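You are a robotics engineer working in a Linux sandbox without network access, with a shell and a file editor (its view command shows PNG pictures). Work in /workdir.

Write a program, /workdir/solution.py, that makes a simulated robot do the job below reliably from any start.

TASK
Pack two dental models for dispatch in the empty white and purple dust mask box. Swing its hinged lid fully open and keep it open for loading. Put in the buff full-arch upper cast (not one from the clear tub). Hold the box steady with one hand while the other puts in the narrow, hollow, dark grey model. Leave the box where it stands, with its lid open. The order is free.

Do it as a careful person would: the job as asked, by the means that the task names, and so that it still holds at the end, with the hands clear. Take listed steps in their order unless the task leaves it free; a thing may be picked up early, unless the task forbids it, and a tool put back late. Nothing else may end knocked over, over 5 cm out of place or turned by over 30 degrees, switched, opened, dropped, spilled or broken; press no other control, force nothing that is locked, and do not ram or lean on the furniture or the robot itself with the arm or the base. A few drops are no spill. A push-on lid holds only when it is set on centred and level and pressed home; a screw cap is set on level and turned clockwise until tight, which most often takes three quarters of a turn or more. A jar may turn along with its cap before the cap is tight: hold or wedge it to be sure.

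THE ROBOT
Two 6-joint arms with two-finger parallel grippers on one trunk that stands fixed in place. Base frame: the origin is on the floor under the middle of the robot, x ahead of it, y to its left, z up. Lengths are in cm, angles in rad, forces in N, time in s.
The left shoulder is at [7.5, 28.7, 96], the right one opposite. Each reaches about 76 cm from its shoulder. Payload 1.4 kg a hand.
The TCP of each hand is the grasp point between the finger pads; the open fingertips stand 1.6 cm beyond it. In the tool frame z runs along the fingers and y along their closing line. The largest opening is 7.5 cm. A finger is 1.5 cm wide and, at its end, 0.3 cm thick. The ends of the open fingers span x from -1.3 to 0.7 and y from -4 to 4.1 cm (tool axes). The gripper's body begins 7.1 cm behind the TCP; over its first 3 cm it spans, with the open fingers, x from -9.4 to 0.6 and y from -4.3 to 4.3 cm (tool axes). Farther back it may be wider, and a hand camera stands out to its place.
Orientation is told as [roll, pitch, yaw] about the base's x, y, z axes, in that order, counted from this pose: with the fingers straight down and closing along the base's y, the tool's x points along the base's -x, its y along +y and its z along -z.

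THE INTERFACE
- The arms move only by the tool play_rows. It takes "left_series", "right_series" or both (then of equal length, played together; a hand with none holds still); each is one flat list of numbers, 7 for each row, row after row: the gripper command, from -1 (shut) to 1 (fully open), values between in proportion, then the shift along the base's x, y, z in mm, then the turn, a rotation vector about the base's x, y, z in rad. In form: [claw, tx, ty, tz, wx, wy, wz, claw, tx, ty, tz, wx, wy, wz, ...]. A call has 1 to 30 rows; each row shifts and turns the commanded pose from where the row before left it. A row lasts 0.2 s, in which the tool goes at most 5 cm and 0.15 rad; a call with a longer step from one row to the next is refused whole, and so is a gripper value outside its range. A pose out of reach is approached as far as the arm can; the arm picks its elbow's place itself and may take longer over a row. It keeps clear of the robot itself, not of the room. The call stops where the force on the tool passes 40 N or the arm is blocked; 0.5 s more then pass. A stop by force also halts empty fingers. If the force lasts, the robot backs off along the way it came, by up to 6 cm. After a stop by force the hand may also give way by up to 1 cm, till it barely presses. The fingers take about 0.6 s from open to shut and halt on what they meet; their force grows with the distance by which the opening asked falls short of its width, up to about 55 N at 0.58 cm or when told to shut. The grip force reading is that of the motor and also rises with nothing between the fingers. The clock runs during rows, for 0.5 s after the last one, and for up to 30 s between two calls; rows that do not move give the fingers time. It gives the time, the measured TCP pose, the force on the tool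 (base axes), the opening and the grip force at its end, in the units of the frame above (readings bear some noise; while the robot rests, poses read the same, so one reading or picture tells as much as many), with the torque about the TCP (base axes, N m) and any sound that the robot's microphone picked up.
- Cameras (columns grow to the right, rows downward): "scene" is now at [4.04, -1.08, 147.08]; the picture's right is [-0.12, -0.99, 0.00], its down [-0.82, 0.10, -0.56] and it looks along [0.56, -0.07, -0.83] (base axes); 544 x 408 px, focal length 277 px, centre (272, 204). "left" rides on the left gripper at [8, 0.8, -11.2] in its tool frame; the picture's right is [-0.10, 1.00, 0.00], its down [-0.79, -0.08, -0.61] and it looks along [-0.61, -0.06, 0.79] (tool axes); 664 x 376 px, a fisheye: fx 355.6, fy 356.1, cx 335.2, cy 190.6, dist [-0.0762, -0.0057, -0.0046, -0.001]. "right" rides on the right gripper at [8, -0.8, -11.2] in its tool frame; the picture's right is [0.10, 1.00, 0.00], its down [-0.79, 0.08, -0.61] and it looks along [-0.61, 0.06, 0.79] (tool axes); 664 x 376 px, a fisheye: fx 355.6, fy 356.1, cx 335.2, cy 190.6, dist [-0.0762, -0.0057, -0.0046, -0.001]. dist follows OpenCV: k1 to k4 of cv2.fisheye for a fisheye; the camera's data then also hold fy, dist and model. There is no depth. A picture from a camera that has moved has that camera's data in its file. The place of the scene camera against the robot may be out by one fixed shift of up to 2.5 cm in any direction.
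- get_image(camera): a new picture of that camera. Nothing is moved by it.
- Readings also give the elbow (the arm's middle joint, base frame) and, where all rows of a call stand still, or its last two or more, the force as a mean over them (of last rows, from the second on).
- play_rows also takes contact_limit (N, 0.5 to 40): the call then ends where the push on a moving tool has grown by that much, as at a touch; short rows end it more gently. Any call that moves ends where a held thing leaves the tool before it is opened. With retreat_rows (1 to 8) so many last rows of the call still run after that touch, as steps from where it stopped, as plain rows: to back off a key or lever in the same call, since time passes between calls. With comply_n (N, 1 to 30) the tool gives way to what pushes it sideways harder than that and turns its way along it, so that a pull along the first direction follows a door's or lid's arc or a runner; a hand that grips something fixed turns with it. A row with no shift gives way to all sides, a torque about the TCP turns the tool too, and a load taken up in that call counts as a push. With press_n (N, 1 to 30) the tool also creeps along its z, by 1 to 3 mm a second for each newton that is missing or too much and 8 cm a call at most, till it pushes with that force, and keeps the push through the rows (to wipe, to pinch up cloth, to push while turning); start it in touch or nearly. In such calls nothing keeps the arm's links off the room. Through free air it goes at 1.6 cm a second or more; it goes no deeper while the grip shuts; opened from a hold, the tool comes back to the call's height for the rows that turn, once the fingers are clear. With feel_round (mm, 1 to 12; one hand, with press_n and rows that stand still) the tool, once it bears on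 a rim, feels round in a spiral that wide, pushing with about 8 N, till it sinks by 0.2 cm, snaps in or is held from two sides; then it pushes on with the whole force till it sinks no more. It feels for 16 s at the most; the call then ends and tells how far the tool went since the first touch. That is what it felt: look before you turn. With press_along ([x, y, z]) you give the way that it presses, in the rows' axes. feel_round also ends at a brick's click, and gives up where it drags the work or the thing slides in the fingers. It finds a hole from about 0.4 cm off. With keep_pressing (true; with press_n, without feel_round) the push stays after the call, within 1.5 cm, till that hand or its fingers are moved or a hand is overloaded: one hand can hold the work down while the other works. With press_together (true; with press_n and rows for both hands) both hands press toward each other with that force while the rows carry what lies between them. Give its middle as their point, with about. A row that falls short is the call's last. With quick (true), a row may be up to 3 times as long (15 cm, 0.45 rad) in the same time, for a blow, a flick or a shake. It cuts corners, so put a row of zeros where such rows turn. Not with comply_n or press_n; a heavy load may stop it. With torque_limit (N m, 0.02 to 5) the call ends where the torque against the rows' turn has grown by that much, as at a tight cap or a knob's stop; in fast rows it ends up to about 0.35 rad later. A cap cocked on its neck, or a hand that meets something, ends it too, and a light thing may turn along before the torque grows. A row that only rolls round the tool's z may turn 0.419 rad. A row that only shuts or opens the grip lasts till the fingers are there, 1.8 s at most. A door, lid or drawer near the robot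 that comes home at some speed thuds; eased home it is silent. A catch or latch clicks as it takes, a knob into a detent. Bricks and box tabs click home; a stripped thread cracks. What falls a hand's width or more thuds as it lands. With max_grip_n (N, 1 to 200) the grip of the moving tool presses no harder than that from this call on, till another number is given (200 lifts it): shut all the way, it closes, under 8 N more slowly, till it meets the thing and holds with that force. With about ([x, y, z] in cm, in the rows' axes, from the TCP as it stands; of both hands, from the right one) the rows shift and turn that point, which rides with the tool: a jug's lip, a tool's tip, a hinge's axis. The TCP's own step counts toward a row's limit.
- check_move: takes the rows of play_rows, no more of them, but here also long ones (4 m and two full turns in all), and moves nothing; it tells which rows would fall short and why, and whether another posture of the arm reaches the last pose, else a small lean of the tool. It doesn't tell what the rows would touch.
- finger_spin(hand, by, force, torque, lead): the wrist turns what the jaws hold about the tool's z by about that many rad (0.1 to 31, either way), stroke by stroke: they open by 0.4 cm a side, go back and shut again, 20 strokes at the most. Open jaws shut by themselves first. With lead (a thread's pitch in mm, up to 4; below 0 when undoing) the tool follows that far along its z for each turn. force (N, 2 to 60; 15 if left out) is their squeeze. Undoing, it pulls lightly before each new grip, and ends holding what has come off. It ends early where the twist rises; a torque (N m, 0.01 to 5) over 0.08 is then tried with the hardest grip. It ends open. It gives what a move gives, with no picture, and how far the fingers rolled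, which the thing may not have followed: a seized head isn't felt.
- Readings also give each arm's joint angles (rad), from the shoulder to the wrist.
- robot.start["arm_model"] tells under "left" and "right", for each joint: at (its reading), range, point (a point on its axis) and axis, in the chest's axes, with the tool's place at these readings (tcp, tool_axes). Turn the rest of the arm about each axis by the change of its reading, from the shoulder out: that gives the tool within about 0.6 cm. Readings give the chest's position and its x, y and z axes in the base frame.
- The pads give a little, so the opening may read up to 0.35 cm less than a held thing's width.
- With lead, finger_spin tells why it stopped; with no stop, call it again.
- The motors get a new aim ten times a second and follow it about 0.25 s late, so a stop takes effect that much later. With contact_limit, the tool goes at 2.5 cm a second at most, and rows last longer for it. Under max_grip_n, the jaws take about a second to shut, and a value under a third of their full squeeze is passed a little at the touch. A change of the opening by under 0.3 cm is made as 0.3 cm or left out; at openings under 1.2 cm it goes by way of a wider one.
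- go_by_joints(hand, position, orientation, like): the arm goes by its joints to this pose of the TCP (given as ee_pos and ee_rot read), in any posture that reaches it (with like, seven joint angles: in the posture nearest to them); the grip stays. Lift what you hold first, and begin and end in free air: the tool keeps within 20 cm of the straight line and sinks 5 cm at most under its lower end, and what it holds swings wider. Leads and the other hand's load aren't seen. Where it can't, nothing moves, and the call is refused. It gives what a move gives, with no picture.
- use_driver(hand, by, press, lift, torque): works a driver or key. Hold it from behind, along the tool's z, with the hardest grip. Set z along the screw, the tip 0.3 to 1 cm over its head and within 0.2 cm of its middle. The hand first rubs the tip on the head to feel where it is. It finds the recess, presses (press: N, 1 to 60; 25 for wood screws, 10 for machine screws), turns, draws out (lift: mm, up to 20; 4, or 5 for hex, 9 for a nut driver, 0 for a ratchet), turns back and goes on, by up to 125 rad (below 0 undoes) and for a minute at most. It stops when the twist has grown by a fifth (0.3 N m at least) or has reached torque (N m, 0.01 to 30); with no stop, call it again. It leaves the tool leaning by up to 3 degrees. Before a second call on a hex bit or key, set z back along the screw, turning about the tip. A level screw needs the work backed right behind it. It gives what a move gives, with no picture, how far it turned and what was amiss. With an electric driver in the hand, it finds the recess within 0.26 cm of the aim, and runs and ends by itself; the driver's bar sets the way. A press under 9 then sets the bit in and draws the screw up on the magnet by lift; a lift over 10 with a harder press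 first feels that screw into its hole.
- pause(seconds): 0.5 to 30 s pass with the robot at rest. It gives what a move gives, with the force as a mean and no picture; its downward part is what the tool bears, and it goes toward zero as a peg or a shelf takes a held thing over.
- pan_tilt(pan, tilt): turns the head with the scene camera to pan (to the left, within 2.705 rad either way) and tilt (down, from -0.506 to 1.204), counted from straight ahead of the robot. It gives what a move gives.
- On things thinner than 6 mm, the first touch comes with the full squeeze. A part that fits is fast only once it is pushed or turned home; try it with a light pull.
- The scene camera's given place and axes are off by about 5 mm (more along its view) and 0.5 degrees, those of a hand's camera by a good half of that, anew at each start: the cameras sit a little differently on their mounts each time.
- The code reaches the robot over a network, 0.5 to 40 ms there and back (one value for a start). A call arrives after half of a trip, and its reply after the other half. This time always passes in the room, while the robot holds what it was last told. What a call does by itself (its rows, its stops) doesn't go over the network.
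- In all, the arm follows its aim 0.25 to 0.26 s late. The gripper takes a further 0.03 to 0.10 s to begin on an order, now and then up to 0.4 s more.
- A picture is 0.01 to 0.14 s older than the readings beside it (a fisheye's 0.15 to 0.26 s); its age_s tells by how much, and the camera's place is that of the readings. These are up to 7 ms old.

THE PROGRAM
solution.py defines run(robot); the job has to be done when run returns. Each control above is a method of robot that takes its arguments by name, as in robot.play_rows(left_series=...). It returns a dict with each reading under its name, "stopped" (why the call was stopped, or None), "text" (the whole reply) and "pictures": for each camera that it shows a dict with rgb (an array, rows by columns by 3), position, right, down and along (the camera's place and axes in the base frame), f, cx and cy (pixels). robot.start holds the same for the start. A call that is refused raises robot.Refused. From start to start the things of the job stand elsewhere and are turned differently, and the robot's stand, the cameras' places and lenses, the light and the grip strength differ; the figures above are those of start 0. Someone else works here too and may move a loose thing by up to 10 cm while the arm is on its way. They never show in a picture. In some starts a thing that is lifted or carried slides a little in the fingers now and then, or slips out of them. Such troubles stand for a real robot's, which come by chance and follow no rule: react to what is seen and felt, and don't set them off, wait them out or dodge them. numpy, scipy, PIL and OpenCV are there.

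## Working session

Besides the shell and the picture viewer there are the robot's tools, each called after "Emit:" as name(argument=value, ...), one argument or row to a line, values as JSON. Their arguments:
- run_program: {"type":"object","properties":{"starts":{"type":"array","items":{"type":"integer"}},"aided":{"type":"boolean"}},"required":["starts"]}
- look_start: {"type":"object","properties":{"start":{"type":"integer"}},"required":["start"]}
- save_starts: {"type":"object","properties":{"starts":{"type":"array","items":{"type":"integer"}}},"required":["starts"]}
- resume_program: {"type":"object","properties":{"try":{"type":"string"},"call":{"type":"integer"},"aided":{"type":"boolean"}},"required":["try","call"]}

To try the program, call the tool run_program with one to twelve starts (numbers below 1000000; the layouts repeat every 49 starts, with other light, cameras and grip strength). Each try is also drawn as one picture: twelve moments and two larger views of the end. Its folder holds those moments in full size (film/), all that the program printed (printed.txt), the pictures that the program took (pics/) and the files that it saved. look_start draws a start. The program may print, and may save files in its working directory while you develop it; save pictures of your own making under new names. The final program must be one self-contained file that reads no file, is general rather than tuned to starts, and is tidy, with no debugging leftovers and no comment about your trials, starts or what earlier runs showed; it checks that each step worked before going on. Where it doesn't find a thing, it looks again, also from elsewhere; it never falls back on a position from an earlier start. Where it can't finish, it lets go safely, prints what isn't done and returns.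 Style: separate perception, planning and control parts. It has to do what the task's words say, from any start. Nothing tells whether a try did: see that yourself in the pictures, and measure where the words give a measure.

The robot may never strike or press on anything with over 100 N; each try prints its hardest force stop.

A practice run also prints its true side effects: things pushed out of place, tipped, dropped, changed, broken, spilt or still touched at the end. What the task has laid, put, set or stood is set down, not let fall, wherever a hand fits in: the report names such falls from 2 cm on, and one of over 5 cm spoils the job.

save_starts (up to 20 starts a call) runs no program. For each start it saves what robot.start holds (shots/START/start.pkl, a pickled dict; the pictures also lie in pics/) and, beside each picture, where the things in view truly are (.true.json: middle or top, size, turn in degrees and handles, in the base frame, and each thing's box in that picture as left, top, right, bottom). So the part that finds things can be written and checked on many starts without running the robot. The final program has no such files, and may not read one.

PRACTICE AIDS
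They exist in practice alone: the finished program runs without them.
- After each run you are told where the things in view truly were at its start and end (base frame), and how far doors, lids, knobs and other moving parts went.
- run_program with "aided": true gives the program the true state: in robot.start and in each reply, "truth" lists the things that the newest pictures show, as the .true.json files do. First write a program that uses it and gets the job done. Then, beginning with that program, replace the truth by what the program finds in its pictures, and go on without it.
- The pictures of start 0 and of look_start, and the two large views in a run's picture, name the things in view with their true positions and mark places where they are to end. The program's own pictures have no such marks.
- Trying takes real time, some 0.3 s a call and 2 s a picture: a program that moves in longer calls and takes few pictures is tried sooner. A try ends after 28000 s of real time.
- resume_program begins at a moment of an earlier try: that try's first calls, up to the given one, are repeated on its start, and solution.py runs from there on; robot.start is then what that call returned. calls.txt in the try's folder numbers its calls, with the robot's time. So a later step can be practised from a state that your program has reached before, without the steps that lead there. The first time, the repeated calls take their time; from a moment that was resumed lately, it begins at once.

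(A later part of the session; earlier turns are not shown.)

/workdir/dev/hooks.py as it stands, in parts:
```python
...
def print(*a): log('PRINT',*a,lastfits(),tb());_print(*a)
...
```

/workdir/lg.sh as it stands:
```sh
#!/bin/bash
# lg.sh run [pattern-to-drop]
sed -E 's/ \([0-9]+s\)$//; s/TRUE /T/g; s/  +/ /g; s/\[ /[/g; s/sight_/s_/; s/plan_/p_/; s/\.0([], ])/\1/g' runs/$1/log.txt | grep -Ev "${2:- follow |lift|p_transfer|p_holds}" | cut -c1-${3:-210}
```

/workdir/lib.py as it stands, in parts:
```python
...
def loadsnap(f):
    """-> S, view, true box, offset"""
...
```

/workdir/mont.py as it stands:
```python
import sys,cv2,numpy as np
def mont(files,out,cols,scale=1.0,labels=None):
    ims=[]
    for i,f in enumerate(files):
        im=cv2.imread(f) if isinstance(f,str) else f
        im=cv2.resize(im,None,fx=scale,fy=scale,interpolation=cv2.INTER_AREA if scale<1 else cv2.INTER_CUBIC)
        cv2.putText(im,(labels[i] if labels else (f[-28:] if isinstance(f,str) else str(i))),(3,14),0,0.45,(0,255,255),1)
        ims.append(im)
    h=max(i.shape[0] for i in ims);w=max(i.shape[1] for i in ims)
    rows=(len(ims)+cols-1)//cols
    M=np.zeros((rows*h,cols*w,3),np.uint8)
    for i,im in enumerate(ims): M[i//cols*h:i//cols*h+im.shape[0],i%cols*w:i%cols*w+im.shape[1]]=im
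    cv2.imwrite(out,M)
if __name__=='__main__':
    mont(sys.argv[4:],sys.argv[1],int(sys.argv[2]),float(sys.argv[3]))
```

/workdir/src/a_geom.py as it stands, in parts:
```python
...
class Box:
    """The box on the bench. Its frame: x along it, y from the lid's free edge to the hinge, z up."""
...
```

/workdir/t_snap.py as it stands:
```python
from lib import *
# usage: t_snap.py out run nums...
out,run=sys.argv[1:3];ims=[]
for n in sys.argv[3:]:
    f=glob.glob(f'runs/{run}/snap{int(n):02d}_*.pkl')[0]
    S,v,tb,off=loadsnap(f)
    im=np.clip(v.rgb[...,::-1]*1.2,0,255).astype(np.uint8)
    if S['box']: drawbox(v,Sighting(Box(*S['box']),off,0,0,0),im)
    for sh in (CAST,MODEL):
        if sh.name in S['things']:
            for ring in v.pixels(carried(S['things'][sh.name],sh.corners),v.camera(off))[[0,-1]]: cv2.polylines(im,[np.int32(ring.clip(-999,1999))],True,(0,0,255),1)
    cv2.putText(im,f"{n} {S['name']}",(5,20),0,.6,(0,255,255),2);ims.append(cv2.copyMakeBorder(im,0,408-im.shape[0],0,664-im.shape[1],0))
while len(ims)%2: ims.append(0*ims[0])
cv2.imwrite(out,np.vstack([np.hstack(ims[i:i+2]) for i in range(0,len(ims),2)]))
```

```bash
cd /workdir && ./lg.sh 018_start2 ' follow |lift|p_transfer|p_holds|descend|bear_on' 190 | head -90
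```

```text
[12] calibrate box 69.5 3.9 -52 lid 0 T[69.5, 4.8] -49 t0 lid -0 L[0.3 1.6 -1.5 1.1 2.4 0.1] R[-2.1 0.5 0. 0.3 -2.8 1. ] H[-0.38 0.41 -0.94] <352 1.00 l-0> <351 1.00 l-0> b[49.4 -22.1 75.3] 
[12] p_crack 0.16 ang 33 [-9.2 -2.6] b16 [9.2 -3. ] b23
[15] s_box #5 l box 69.5 3.9 -52 lid 0 T[69.5, 4.8] -49 t0 lid -0 [0.3 1.9 -2.2 1.6 1.9 1.3] d[-0.02 -0.16 -0.05] <150 0.83 l-0>
[18] s_box #6 r box 69.5 3.9 -52 lid 0 T[69.5, 4.8] -49 t0 lid -0 [-1.5 0.3 0.3 0.7 -2.3 0.8] d[-0.25 0.5 -0.09] <154 0.79 l-1>
[33] survey #7 box 69.8 3.8 -51 lid 1 T[69.8, 4.6] -50 t0 lid 2.6 <336 0.98 l1> <305 0.95 l4> b[49.4 -22. 75.3] -119 up1 d[54.2 5.2 75.3] -167 up1 | T[49.8, -21.4, 75.4] -114 t0 T[54.4, 6, 7
[33] p_crack 0.16 ang 31 [-7.3 4.6] b25 [-4.7 -4.6] b14
[36] s_box #9 l box 69.9 3.8 -51 lid 1 T[69.8, 4.6] -50 t0 lid 2.6 [0.3 1.8 -2.1 1.6 2. 0.8] d[-0.05 -0.11 0.07] <327 0.96 l1> <13 0.35 l-0>
[39] s_box #10 r box 69.9 3.8 -51 lid 3 T[69.8, 4.6] -50 t0 lid 2.6 [-1.7 0.5 -0.4 1.3 -2.5 -0.5] d[0.06 -0.01 -0.04] <99 0.85 l3>
[54] survey #11 box 70.1 3.9 -48 lid 21 T[69.9, 4.6] -47 t0 lid 23 <300 0.93 l21> <300 0.91 l25> b[49.4 -22. 75.3] -117 up1 d[54.2 5.4 75.3] -165 up1 | T[49.8, -21.4, 75.4] -114 t0 T[54.4, 6
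[54] p_stroke l 0.11 ->117
[57] s_box #12 l box 70.1 3.9 -48 lid 24 T[69.9, 4.6] -47 t0 lid 23 [0.4 1.8 -2.2 0.9 1.8 0.9] d[0.08 -0.24 0.12] <180 0.64 l24>
[65] survey #13 box 70 3.9 -48 lid 102 T[70, 4.8] -48 t0 lid 110 <243 0.82 l110> <225 0.76 l102> b[49.4 -22.1 75.3] -116 up1 d[54.2 5.4 75.3] -167 up1 | T[49.8, -21.4, 75.4] -114 t0 T[54.4, 
[65] p_stroke l 0.00 ->117
[67] s_box #14 l box 70 3.9 -48 lid 103 T[70, 4.8] -48 t0 lid 110 [1.2 2.4 -3.6 3.2 3.5 3.5] d[-0.23 -0.57 0.02] <268 0.77 l103>
[74] survey #15 box 70.1 3.9 -49 lid 110 T[70.1, 4.8] -48 t0 lid 110 <246 0.83 l110> <205 0.86 l50> b[49.3 -22.1 75.3] -117 up1 d[54.3 5.3 75.3] -167 up1 | T[49.8, -21.4, 75.4] -114 t0 T[54.
[74] p_roles dark model l 2.7 press 1.5
[74] p_roles buff cast l 3.5 
[78] s_thing #16 l True [49.9 -22.7 75.3] -112 up1 T[49.8, -21.4, 75.4] -114 t0
[80] s_thing #17 l False T[49.8, -21.4, 75.4] -114 t0
[80] PRINT Setback: the buff cast is not to be seen where it was T[70.1, 4.8] -48 t0 lid 110.0
[83] survey #18 box 70.1 3.9 -49 lid 110 T[70.1, 4.8] -48 t0 lid 110 <245 0.82 l111> <227 0.76 l103> d[54.2 5.4 75.3] -165 up1 b[49.4 -22.2 75.3] -127 up1 | T[49.8, -21.4, 75.4] -114 t0 T[54
[83] p_roles dark model l 2.7 press 1.5
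[83] p_roles buff cast l 3.1 
[86] s_thing #19 l True [50.1 -22.5 75.3] -113 up1 T[49.8, -21.4, 75.4] -114 t0
[88] s_thing #20 l True [50.7 -22.9 75.3] -100 up1 T[49.8, -21.4, 75.4] -114 t0
[90] s_thing #21 l False T[49.8, -21.4, 75.4] -114 t0
[90] PRINT Setback: the buff cast is not to be seen where it was T[70.1, 4.8] -48 t0 lid 110.0
[93] survey #22 box 70.1 3.9 -49 lid 110 T[70.1, 4.8] -48 t0 lid 110 <242 0.82 l110> <226 0.76 l103> d[54.2 5.3 75.3] -168 up1 b[49.4 -22. 75.3] -117 up1 | T[49.8, -21.4, 75.4] -114 t0 T[54.
[93] p_roles dark model l 2.7 press 1.5
[93] p_roles buff cast l 3.5 
[96] s_thing #23 l True [50. -22.7 75.3] -110 up1 T[49.8, -21.4, 75.4] -114 t0
[98] s_thing #24 l False T[49.8, -21.4, 75.4] -114 t0
[98] PRINT Setback: the buff cast is not to be seen where it was T[70.1, 4.8] -48 t0 lid 110.0
[101] survey #25 box 70.1 3.9 -49 lid 110 T[70.1, 4.8] -48 t0 lid 110 <242 0.82 l111> <225 0.76 l103> d[54.2 5.4 75.3] -166 up1 b[49.3 -22.1 75.3] -117 up1 | T[49.8, -21.4, 75.4] -114 t0 T[5
[101] p_roles dark model l 2.7 press 1.5
[101] p_roles buff cast l 3.5 
[104] s_thing #26 l True [50. -22.8 75.3] -109 up1 T[49.8, -21.4, 75.4] -114 t0
[106] s_thing #27 l False T[49.8, -21.4, 75.4] -114 t0
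[106] PRINT Setback: the buff cast is not to be seen where it was T[70.1, 4.8] -48 t0 lid 110.0
[109] survey #28 box 70.1 3.9 -49 lid 110 T[70.1, 4.8] -48 t0 lid 110 <244 0.82 l111> <228 0.77 l103> d[54.2 5.4 75.3] -167 up1 b[49.4 -22.1 75.3] -118 up1 | T[49.8, -21.4, 75.4] -114 t0 T[5
[109] p_roles dark model l 2.8 press 1.5
[109] p_roles buff cast l 3.4 
[112] s_thing #29 l True [50.1 -22.6 75.3] -109 up1 T[49.8, -21.4, 75.4] -114 t0
[114] s_thing #30 l False T[49.8, -21.4, 75.4] -114 t0
[114] PRINT Setback: the buff cast is not to be seen where it was T[70.1, 4.8] -48 t0 lid 110.0
[117] survey #31 box 70.1 3.9 -49 lid 110 T[70.1, 4.8] -48 t0 lid 110 <246 0.83 l111> <230 0.78 l103> d[54.3 5.4 75.3] -167 up1 b[49.4 -22.1 75.3] -118 up1 | T[49.8, -21.4, 75.4] -114 t0 T[5
[117] p_roles dark model l 2.8 press 1.5
[117] p_roles buff cast l 3.4 
[120] s_thing #32 l True [49.5 -23.5 75.3] -117 up1 T[49.8, -21.4, 75.4] -114 t0
[122] s_thing #33 l False T[49.8, -21.4, 75.4] -114 t0
[122] PRINT Setback: the buff cast is not to be seen where it was T[70.1, 4.8] -48 t0 lid 110.0
[125] survey #34 box 70.1 3.9 -49 lid 110 T[70.1, 4.8] -48 t0 lid 110 <241 0.81 l111> <222 0.75 l103> d[54.2 5.4 75.3] -164 up1 b[49.4 -22.2 75.3] -127 up1 | T[49.8, -21.4, 75.4] -114 t0 T[5
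[125] p_roles dark model l 2.7 press 1.5
[125] p_roles buff cast l 3.2 
[128] s_thing #35 l True [50.4 -22.6 75.3] -110 up1 T[49.8, -21.4, 75.4] -114 t0
[130] s_thing #36 l True [50.7 -22.8 75.3] -101 up1 T[49.8, -21.4, 75.4] -114 t0
[137] NOTE ['stopped in row 3 (left hand): the held thing left the tool; the commanded pose is now the measured one'] stopped in row 3 (left hand): the held thing left the tool; the commande
[137] PRINT Setback: stopped in row 3 (left hand): the held thing left the tool; the commanded pose is now the measured one T[70.1, 4.8] -48 t0 lid 110.0
[142] survey #38 box 70.1 3.9 -49 lid 110 T[70.1, 4.8] -48 t0 lid 110 <248 0.84 l111> <228 0.77 l103> d[54.1 5.4 75.3] -165 up1 b[48.6 -24.4 75.3] -86 up1 | T[48.9, -23.6, 75.4] -66 t0 T[54.
[142] p_roles dark model l 2.7 press 1.5
[142] p_roles buff cast r 5.6 
[145] s_thing #39 r True [48.6 -23.5 75.3] -65 up1 T[48.9, -23.6, 75.4] -66 t0
[147] s_thing #40 r True [48.6 -24.3 75.3] -68 up1 T[48.9, -23.6, 75.4] -66 t0
[154] set_gap r gap 5.37 F 28.4
[155] shots 41 42 T[49.6, -23.9, 75.5] -67 t2 T[54.4, 6, 75.4] -166 t0
[158] s_box #43 r box 70.1 3.9 -49 lid 110 T[70.1, 4.8] -48 t0 lid 110 [-1.9 0.3 -0. 1.5 -2.6 -0.1] d[0. -0.32 -0.17] <105 0.64 l110>
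[167] s_in_box #44 r False T[70.1, 6.5, 75.8] -51 t0 T[70.2, 4.9] -48 t0 lid 110.0
[169] s_in_box #45 r False T[70.1, 6.5, 75.8] -51 t0 T[70.2, 4.9] -48 t0 lid 110.0
[172] survey #46 box 70.2 4.1 -48 lid 110 T[70.2, 4.9] -48 t0 lid 110 <250 0.84 l111> <234 0.79 l102> d[54.1 5.5 75.3] -163 up1 | T[70.1, 6.5, 75.8] -51 t0 T[54.4, 6, 75.4] -166 t0
[175] s_in_box #47 l False T[70.1, 6.5, 75.8] -51 t0 T[70.2, 4.9] -48 t0 lid 110.0
[180] s_in_box #48 r False T[70.1, 6.5, 75.8] -51 t0 T[70.2, 4.9] -48 t0 lid 110.0
[190] s_thing #52 l False T[70.1, 6.5, 75.8] -51 t0
[192] s_thing #53 l False T[70.1, 6.5, 75.8] -51 t0
[194] s_thing #54 l False T[70.1, 6.5, 75.8] -51 t0
[198] s_thing #55 r False T[70.1, 6.5, 75.8] -51 t0
[200] s_thing #56 r False T[70.1, 6.5, 75.8] -51 t0
[202] s_thing #57 r False T[70.1, 6.5, 75.8] -51 t0
[204] survey #58 box 70.2 4.1 -49 lid 110 T[70.2, 4.9] -48 t0 lid 110 <250 0.84 l110> <236 0.79 l102> d[54.1 5.5 75.3] -165 up1 | T[70.1, 6.5, 75.8] -51 t0 T[54.4, 6, 75.4] -166 t0
[207] s_in_box #59 l False T[70.1, 6.5, 75.8] -51 t0 T[70.2, 4.9] -48 t0 lid 110.0
[212] s_in_box #60 r False T[70.1, 6.5, 75.8] -51 t0 T[70.2, 4.9] -48 t0 lid 110.0
[222] s_thing #64 l False T[70.1, 6.5, 75.8] -51 t0
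[224] s_thing #65 l False T[70.1, 6.5, 75.8] -51 t0
[226] s_thing #66 l False T[70.1, 6.5, 75.8] -51 t0
[230] s_thing #67 r False T[70.1, 6.5, 75.8] -51 t0
[232] s_thing #68 r False T[70.1, 6.5, 75.8] -51 t0
[234] s_thing #69 r False T[70.1, 6.5, 75.8] -51 t0
[236] survey #70 box 70.2 4.1 -48 lid 110 T[70.2, 4.9] -48 t0 lid 110 <247 0.83 l110> <230 0.78 l102> d[54.3 5.4 75.3] -167 up1 | T[70.1, 6.5, 75.8] -51 t0 T[54.4, 6, 75.4] -166 t0
[239] s_in_box #71 l False T[70.1, 6.5, 75.8] -51 t0 T[70.2, 4.9] -48 t0 lid 110.0
[244] s_in_box #72 r False T[70.1, 6.5, 75.8] -51 t0 T[70.2, 4.9] -48 t0 lid 110.0
[254] s_thing #76 l False T[70.1, 6.5, 75.8] -51 t0
```

```bash
cd /workdir && ./lg.sh 018_start0 ' follow |lift|p_holds' 200
```

```text
[6] p_path r cost 3.1
[10] p_path r cost 3.1
[13] calibrate box 63.1 -4.4 156 lid 0 T[63, -5] 156 t0 lid -0 L[1.7 -1.3 1.1 -1. 3.1 -1.7] R[0.8 1.5 -1.1 0.2 1.7 1. ] H[-0.24 -0.6 -0.29] <336 1.01 l-0> <336 1.00 l0> b[54.5 -19.4 76. ] 159 up-0.5 d
[13] p_crack 0.00 ang 40 [6.6 -4.6] b17 [6.3 4.6] b12
[17] s_box #6 l box 63.1 -4.4 156 lid 0 T[63, -5] 156 t0 lid -0 [1.7 -1.3 1.1 -1. 3.1 -1.7] d[-0.26 -0.76 0.7 ] <335 1.01 l-0> <106 0.61 l-1>
[17] p_path r cost 3.1
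[20] s_box #7 r box 63.1 -4.4 156 lid 0 T[63, -5] 156 t0 lid -0 [1.1 0.9 -0.9 0.5 1.8 1. ] d[-0.18 0.19 0.35] <151 0.92 l-1>
[30] bear_on -1.5 l [0.34 0.58 -0.06] r [-0.18 -0.52 0.16]
[33] p_path r cost 3.1
[36] survey #8 box 63.4 -4.4 155 lid 43 T[63.3, -4.9] 156 t0 lid 43.4 <285 0.95 l43> <288 0.94 l45> b[55.8 -20.2 75.3] 146 up1 d[64.3 19. 75.3] 158 up1 | T[55.6, -20.5, 75.4] 138 t0 T[64.1, 18.3, 75.4
[36] p_stroke l 0.00 ->117
[38] s_box #9 l box 63.4 -4.4 155 lid 43 T[63.3, -4.9] 156 t0 lid 43.4 [0.3 -2.3 2.2 -1.8 1.1 -3. ] d[-0.01 0.91 0.69] <131 0.68 l43>
[45] survey #10 box 63.3 -4.4 155 lid 110 T[63.3, -4.9] 156 t0 lid 110 <229 0.89 l103> <210 0.88 l109> b[55.7 -20.2 75.3] 148 up1 d[64.5 19.1 75.3] 154 up1 | T[55.6, -20.5, 75.4] 138 t0 T[64.1, 18.3, 
[45] p_transfer l dark model 1.57 fall 2.2 at [4.6 0.6 3.6] 102 up0.6
[45] p_transfer l dark model 51.48 fall 4 at [2.8 0.8 5.5] 153 up0.1
[45] p_transfer l dark model 7.08 fall 3.8 at [-3.1 -2. 5.2] 49 up0.0
[45] p_transfer l dark model 12.04 fall 3.8 at [0.5 -0.1 5.2] -75 up0.9
[45] p_transfer l dark model 37.27 fall 3.8 at [4.1 -1.6 5.2] 45 up0.8
[45] p_transfer r dark model 28.90 fall 1.2 at [2.2 -1.3 2.7] -90 up0.9
[45] p_roles dark model l 7.2 pinch 0.1
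[45] p_transfer r buff cast 4.29 fall 3.4 at [1.3 0.6 4.8] -68 up0.9
[45] p_transfer l buff cast 5.79 fall 2.6 at [-1. 0.6 4. ] -21 up0.9
[45] p_roles buff cast r 4.3 
[49] s_thing #11 r True [55.7 -20.1 75.3] 145 up1 T[55.6, -20.5, 75.4] 138 t0
[49] p_transfer r buff cast 4.12 fall 3 at [1.5 0.5 4.4] -67 up0.9
[51] s_thing #12 r True [55.5 -20.6 75.3] 137 up1 T[55.6, -20.5, 75.4] 138 t0
[56] descend r [0. -0.1 -0.2] [0.2 0.3 0.4] [-0. -0.1 -0.1] [-0. -0.1 -0. ] [0.1 -0. 0. ]
[58] set_gap r gap 5.12 F 26.8
[59] shots 13 14 T[55.5, -20.4, 75.4] 140 t0 T[64.1, 18.3, 75.4] 158 t0
[62] s_box #15 r box 63.3 -4.4 155 lid 110 T[63.3, -4.9] 156 t0 lid 110 [0.5 1.4 -1.9 1.2 1.5 0.5] d[0.21 -0.3 0.1 ] <211 0.63 l112>
[68] descend r [0.1 0.1 -0. ] [0.3 0.1 0.3] [-0.2 0.1 0.1] [-0.2 -0.2 -0.3] [0.3 0. 0.2] [-0.2 -0.1 -0.5]
[71] s_in_box #16 r False T[62.4, -4.6, 75.8] 94 t0 T[63.2, -4.5] 154 t0 lid 109.6
[73] s_in_box #17 r True T[62.4, -4.6, 75.8] 94 t0 T[63.2, -4.5] 154 t0 lid 109.6
[76] survey #18 box 63.3 -3.9 154 lid 110 T[63.2, -4.5] 154 t0 lid 109.6 <216 0.85 l104> <205 0.80 l110> d[64.3 19. 75.3] 155 up1 b[60.9 -4.3 75.3] 86 up0.9 | T[62.4, -4.6, 75.8] 94 t0 T[64.1, 18.3, 7
[76] p_transfer l dark model 2.05 fall 2.5 at [5.3 0.8 3.9] 90 up0.4
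[76] p_transfer l dark model 39.06 fall 5.5 at [3.5 0.9 6.9] -28 up0.0
[76] p_transfer l dark model 7.99 fall 3.8 at [-3.2 -2.2 5.2] 50 up0.1
[76] p_transfer l dark model 16.82 fall 4.8 at [-1.9 -0.3 6.3] 27 up0.8
[76] p_transfer l dark model 17.70 fall 3.8 at [6.4 0.3 5.2] -168 up0.9
[76] p_transfer r dark model 29.05 fall 1.8 at [-4. -1.4 3.2] -94 up0.9
[76] p_roles dark model l 8.1 pinch 0.1
[79] s_thing #19 l True [63.9 19.1 75.3] 156 up1 T[64.1, 18.3, 75.4] 158 t0
[80] p_transfer l dark model 7.83 fall 3.8 at [-3.2 -2.1 5.2] 50 up0.1
[82] s_thing #20 l True [64.1 18.4 75.6] 169 up-1 T[64.1, 18.3, 75.4] 158 t0
[82] p_transfer l dark model 15.19 fall 4.7 at [-2.9 -1.4 6.1] 50 up-0.0
[84] s_thing #21 l True [64.1 18. 75.6] 169 up-1 T[64.1, 18.3, 75.4] 158 t0
[89] descend l [0.2 -0. 0.2] [0.1 -0.1 0.1] [-0.1 -0. 0.1] [0.1 -0.1 0.3] [-0. 0. 0.8]
[91] set_gap l gap 2.86 F 21.9
[92] shots 22 23 T[62.4, -4.6, 75.8] 94 t0 T[64.2, 18.3, 75.4] 157 t0
[95] s_box #24 r box 63.3 -3.9 154 lid 110 T[63.2, -4.5] 154 t0 lid 109.6 [0.6 1.4 -2.1 1.1 2.1 1. ] d[0.25 -0.18 0.17] <184 0.80 l111>
[99] descend r [0.2 -0. 0.2] [0.1 -0. 0.1] [-0.1 -0. -0.2] [-0.1 -0.1 -0. ]
[101] set_gap r gap 0.27 F 8.9
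[102] shots 25 26 T[62.6, -4.6, 75.9] 94 t0 T[64.2, 18.3, 75.4] 157 t0
[103] steady T[63.4, -4.5] 154 t0 lid 109.7
[107] s_box #28 l box 63.5 -4 154 lid 110 T[63.4, -4.5] 154 t0 lid 109.7 [0.9 -2. 2. -1.7 1.7 -2.5] d[0.15 0.69 0.54] <40 0.79 l110> <51 0.57 l110>
[113] descend l [-0.1 0.1 -0.2] [-0.2 -0. 0.3] [0.1 -0.2 0.6] [-0.3 -0.3 -0.2] [0.1 0.1 0.6] [0.2 0.2 1. ]
[116] s_in_box #29 l False T[66.1, -3.6, 78.6] -168 t93 T[63.6, -4.4] 154 t0 lid 109.7
[120] s_in_box #30 l True T[66.1, -3.6, 78.6] -168 t93 T[63.6, -4.4] 154 t0 lid 109.7
[123] survey #31 box 63.7 -3.9 154 lid 110 T[63.6, -4.4] 154 t0 lid 109.7 <194 0.76 l104> <181 0.71 l110> b[61.3 -4.2 75.3] 86 up0.9 d[68.8 -4.4 75.3] -157 up-0 | T[62.9, -4.5, 75.8] 95 t0 T[66.1, -3.
[123] END 352.7
```

```bash
cd /workdir && export OMP_NUM_THREADS=1 OPENBLAS_NUM_THREADS=1; python t_snap.py v/b.png 018_start2 17 36 37 44 45 47 && python t_top.py 018_start2:16:c 018_start2:17:c 018_start2:36:c
```

```text
16 [49.8, -21.4, 75.4] -114.0 [([49.9, -22.7], -109, np.float64(1.0), 0.92)]
17 [49.8, -21.4, 75.4] -114.0 []
36 [49.8, -21.4, 75.4] -114.0 [([50.7, -22.9], -99, np.float64(1.0), 0.79)]
```

View /workdir/v/b.png

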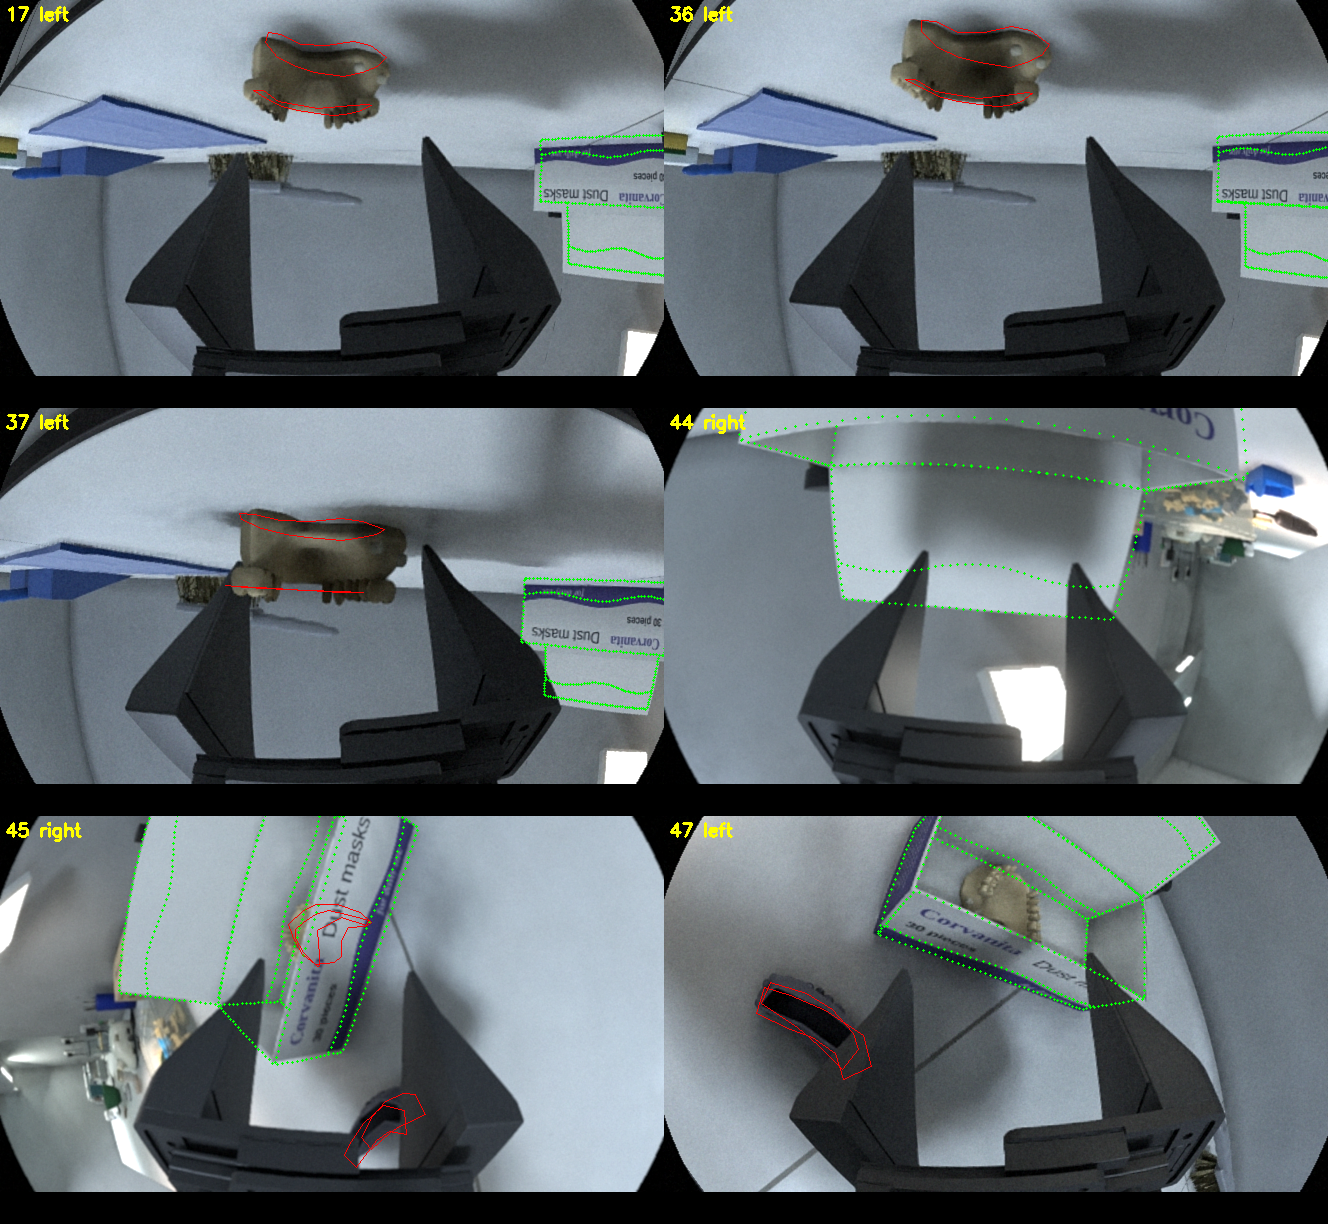

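View /workdir/v/a.png

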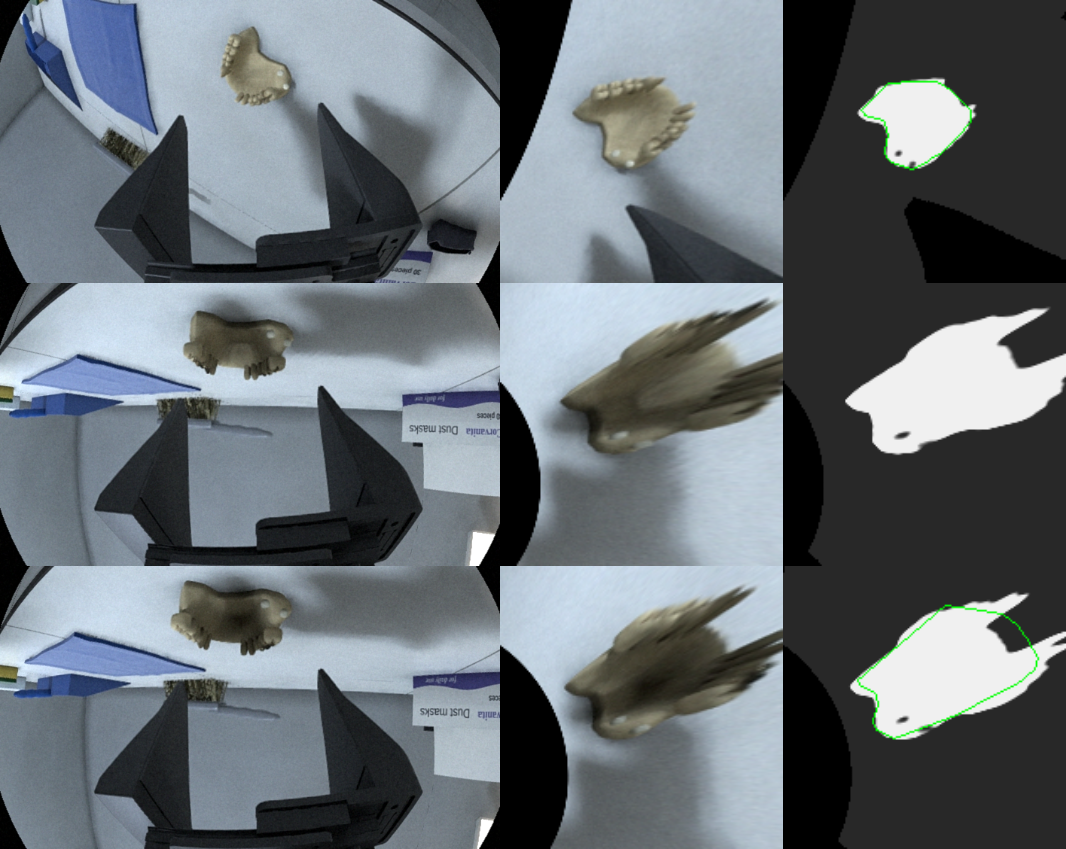

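```bash
cd /workdir && export OMP_NUM_THREADS=1 OPENBLAS_NUM_THREADS=1; grep -H "sight_in_box" runs/*/log.txt | sed -E 's/runs\///; s/\/log.txt:\[[0-9]+\] sight_in_box//; s/TRUE //g' | cut -c1-110 | grep -v "018_start2 #\([6-9][0-9]\|1[0-9][0-9]\)" | head -60; cat > t_in.py <<'EOF'
from lib import *
S,v,tb,off=loadsnap('runs/018_start2/snap47_left.pkl');box=Box(*S['box'])
for name,ch in(('light',v.light),('red',v.red),('blue',v.blue)):
    print(name,[round(float(ch[y-3:y+3,x-3:x+3].mean()),2) for x,y in((340,85),(320,70),(400,100),(280,55),(100,60),(500,300))])
EOF
python t_in.py
```

```text
014_start1 #13 r False [63.8, -1.8, 75.8] -111.0 t0 [62.8, -0.2] -89.0 t0 lid 110.0 (1s)
014_start1 #14 r True [63.8, -1.8, 75.8] -111.0 t0 [62.8, -0.2] -89.0 t0 lid 110.0 (1s)
014_start1 #20 l True [63.3, 4.6, 75.9] 50.0 t0 [62.8, -0.1] -88.0 t0 lid 110.0 (1s)
014_start1 #21 l True [63.3, 4.7, 75.8] 50.0 t0 [62.8, -0.1] -88.0 t0 lid 110.0 (1s)
014_start3 #14 l True [59.3, -5.4, 75.8] 142.0 t0 [60.5, -4.4] 177.0 t0 lid 110.0 (1s)
014_start3 #15 l True [59.3, -5.4, 75.8] 142.0 t0 [60.5, -4.4] 177.0 t0 lid 110.0 (1s)
014_start3 #25 l False [64.0, -3.9, 75.8] -161.0 t0 [60.5, -4.1] 178.0 t0 lid 110.0 (1s)
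014_start3 #26 l True [64.0, -3.9, 75.8] -161.0 t0 [60.5, -4.1] 178.0 t0 lid 110.0 (1s)
016_start22 #21 l True [65.2, 5.7, 75.8] 80.0 t0 [64.4, 7.2] 165.0 t0 lid 109.7 (1s)
016_start22 #27 l False [69.1, 5.1, 76.7] -100.0 t49 [64.4, 7.1] 165.0 t0 lid 109.8 (1s)
016_start22 #28 l True [69.1, 5.1, 76.7] -100.0 t49 [64.4, 7.1] 165.0 t0 lid 109.8 (1s)
016_start8 #19 r True [48.5, -1.4, 75.8] -132.0 t0 [51.1, 1.8] 55.0 t0 lid 110.0 (1s)
016_start8 #20 r False [48.5, -1.4, 75.8] -132.0 t0 [51.1, 1.8] 55.0 t0 lid 110.0 (1s)
016_start8 #58 l False [35.1, 18.4, 75.4] 166.0 t0 [49.6, 4.1] 71.0 t0 lid 110.0 (1s)
016_start8 #59 r True [35.1, 18.4, 75.4] 166.0 t0 [49.6, 4.1] 71.0 t0 lid 110.0 (1s)
018_start0 #16 r False [62.4, -4.6, 75.8] 94.0 t0 [63.2, -4.5] 154.0 t0 lid 109.6 (1s)
018_start0 #17 r True [62.4, -4.6, 75.8] 94.0 t0 [63.2, -4.5] 154.0 t0 lid 109.6 (1s)
018_start0 #29 l False [66.1, -3.6, 78.6] -168.0 t93 [63.6, -4.4] 154.0 t0 lid 109.7 (1s)
018_start0 #30 l True [66.1, -3.6, 78.6] -168.0 t93 [63.6, -4.4] 154.0 t0 lid 109.7 (1s)
018_start2 #44 r False [70.1, 6.5, 75.8] -51.0 t0 [70.2, 4.9] -48.0 t0 lid 110.0 (1s)
018_start2 #45 r False [70.1, 6.5, 75.8] -51.0 t0 [70.2, 4.9] -48.0 t0 lid 110.0 (1s)
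018_start2 #47 l False [70.1, 6.5, 75.8] -51.0 t0 [70.2, 4.9] -48.0 t0 lid 110.0 (1s)
018_start2 #48 r False [70.1, 6.5, 75.8] -51.0 t0 [70.2, 4.9] -48.0 t0 lid 110.0 (1s)
018_start2 #59 l False [70.1, 6.5, 75.8] -51.0 t0 [70.2, 4.9] -48.0 t0 lid 110.0 (1s)
018_start22 #17 l True [63.9, 7.8, 75.8] 128.0 t0 [64.5, 7.8] 163.0 t0 lid 110.0 (1s)
018_start22 #18 l True [63.9, 7.8, 75.8] 128.0 t0 [64.5, 7.8] 163.0 t0 lid 110.0 (1s)
018_start22 #26 l False [67.6, 7.9, 77.1] 72.0 t111 [64.7, 7.9] 162.0 t0 lid 110.0 (1s)
018_start22 #27 l False [67.6, 7.9, 77.1] 72.0 t110 [64.7, 7.9] 162.0 t0 lid 110.0 (1s)
018_start22 #29 l True [67.6, 7.9, 77.1] 72.0 t110 [64.7, 7.9] 162.0 t0 lid 110.0 (1s)
018_start8 #18 r True [52.6, 3.1, 75.8] -146.0 t0 [51.4, 1.6] 55.0 t0 lid 110.0 (1s)
018_start8 #19 r True [52.6, 3.1, 75.8] -146.0 t0 [51.4, 1.6] 55.0 t0 lid 110.0 (1s)
018_start8 #30 r True [47.8, -1.4, 75.8] 153.0 t0 [51.7, 1.6] 56.0 t0 lid 110.0 (1s)
018_start8 #31 r True [47.8, -1.4, 75.8] 153.0 t0 [51.7, 1.6] 56.0 t0 lid 110.0 (1s)
light [-0.22, -0.31, -0.04, -0.07, 0.09, -0.93]
red [0.09, 0.09, -0.0, -0.0, 0.01, 0.04]
blue [-0.22, -0.23, -0.01, -0.01, -0.01, -0.05]
```

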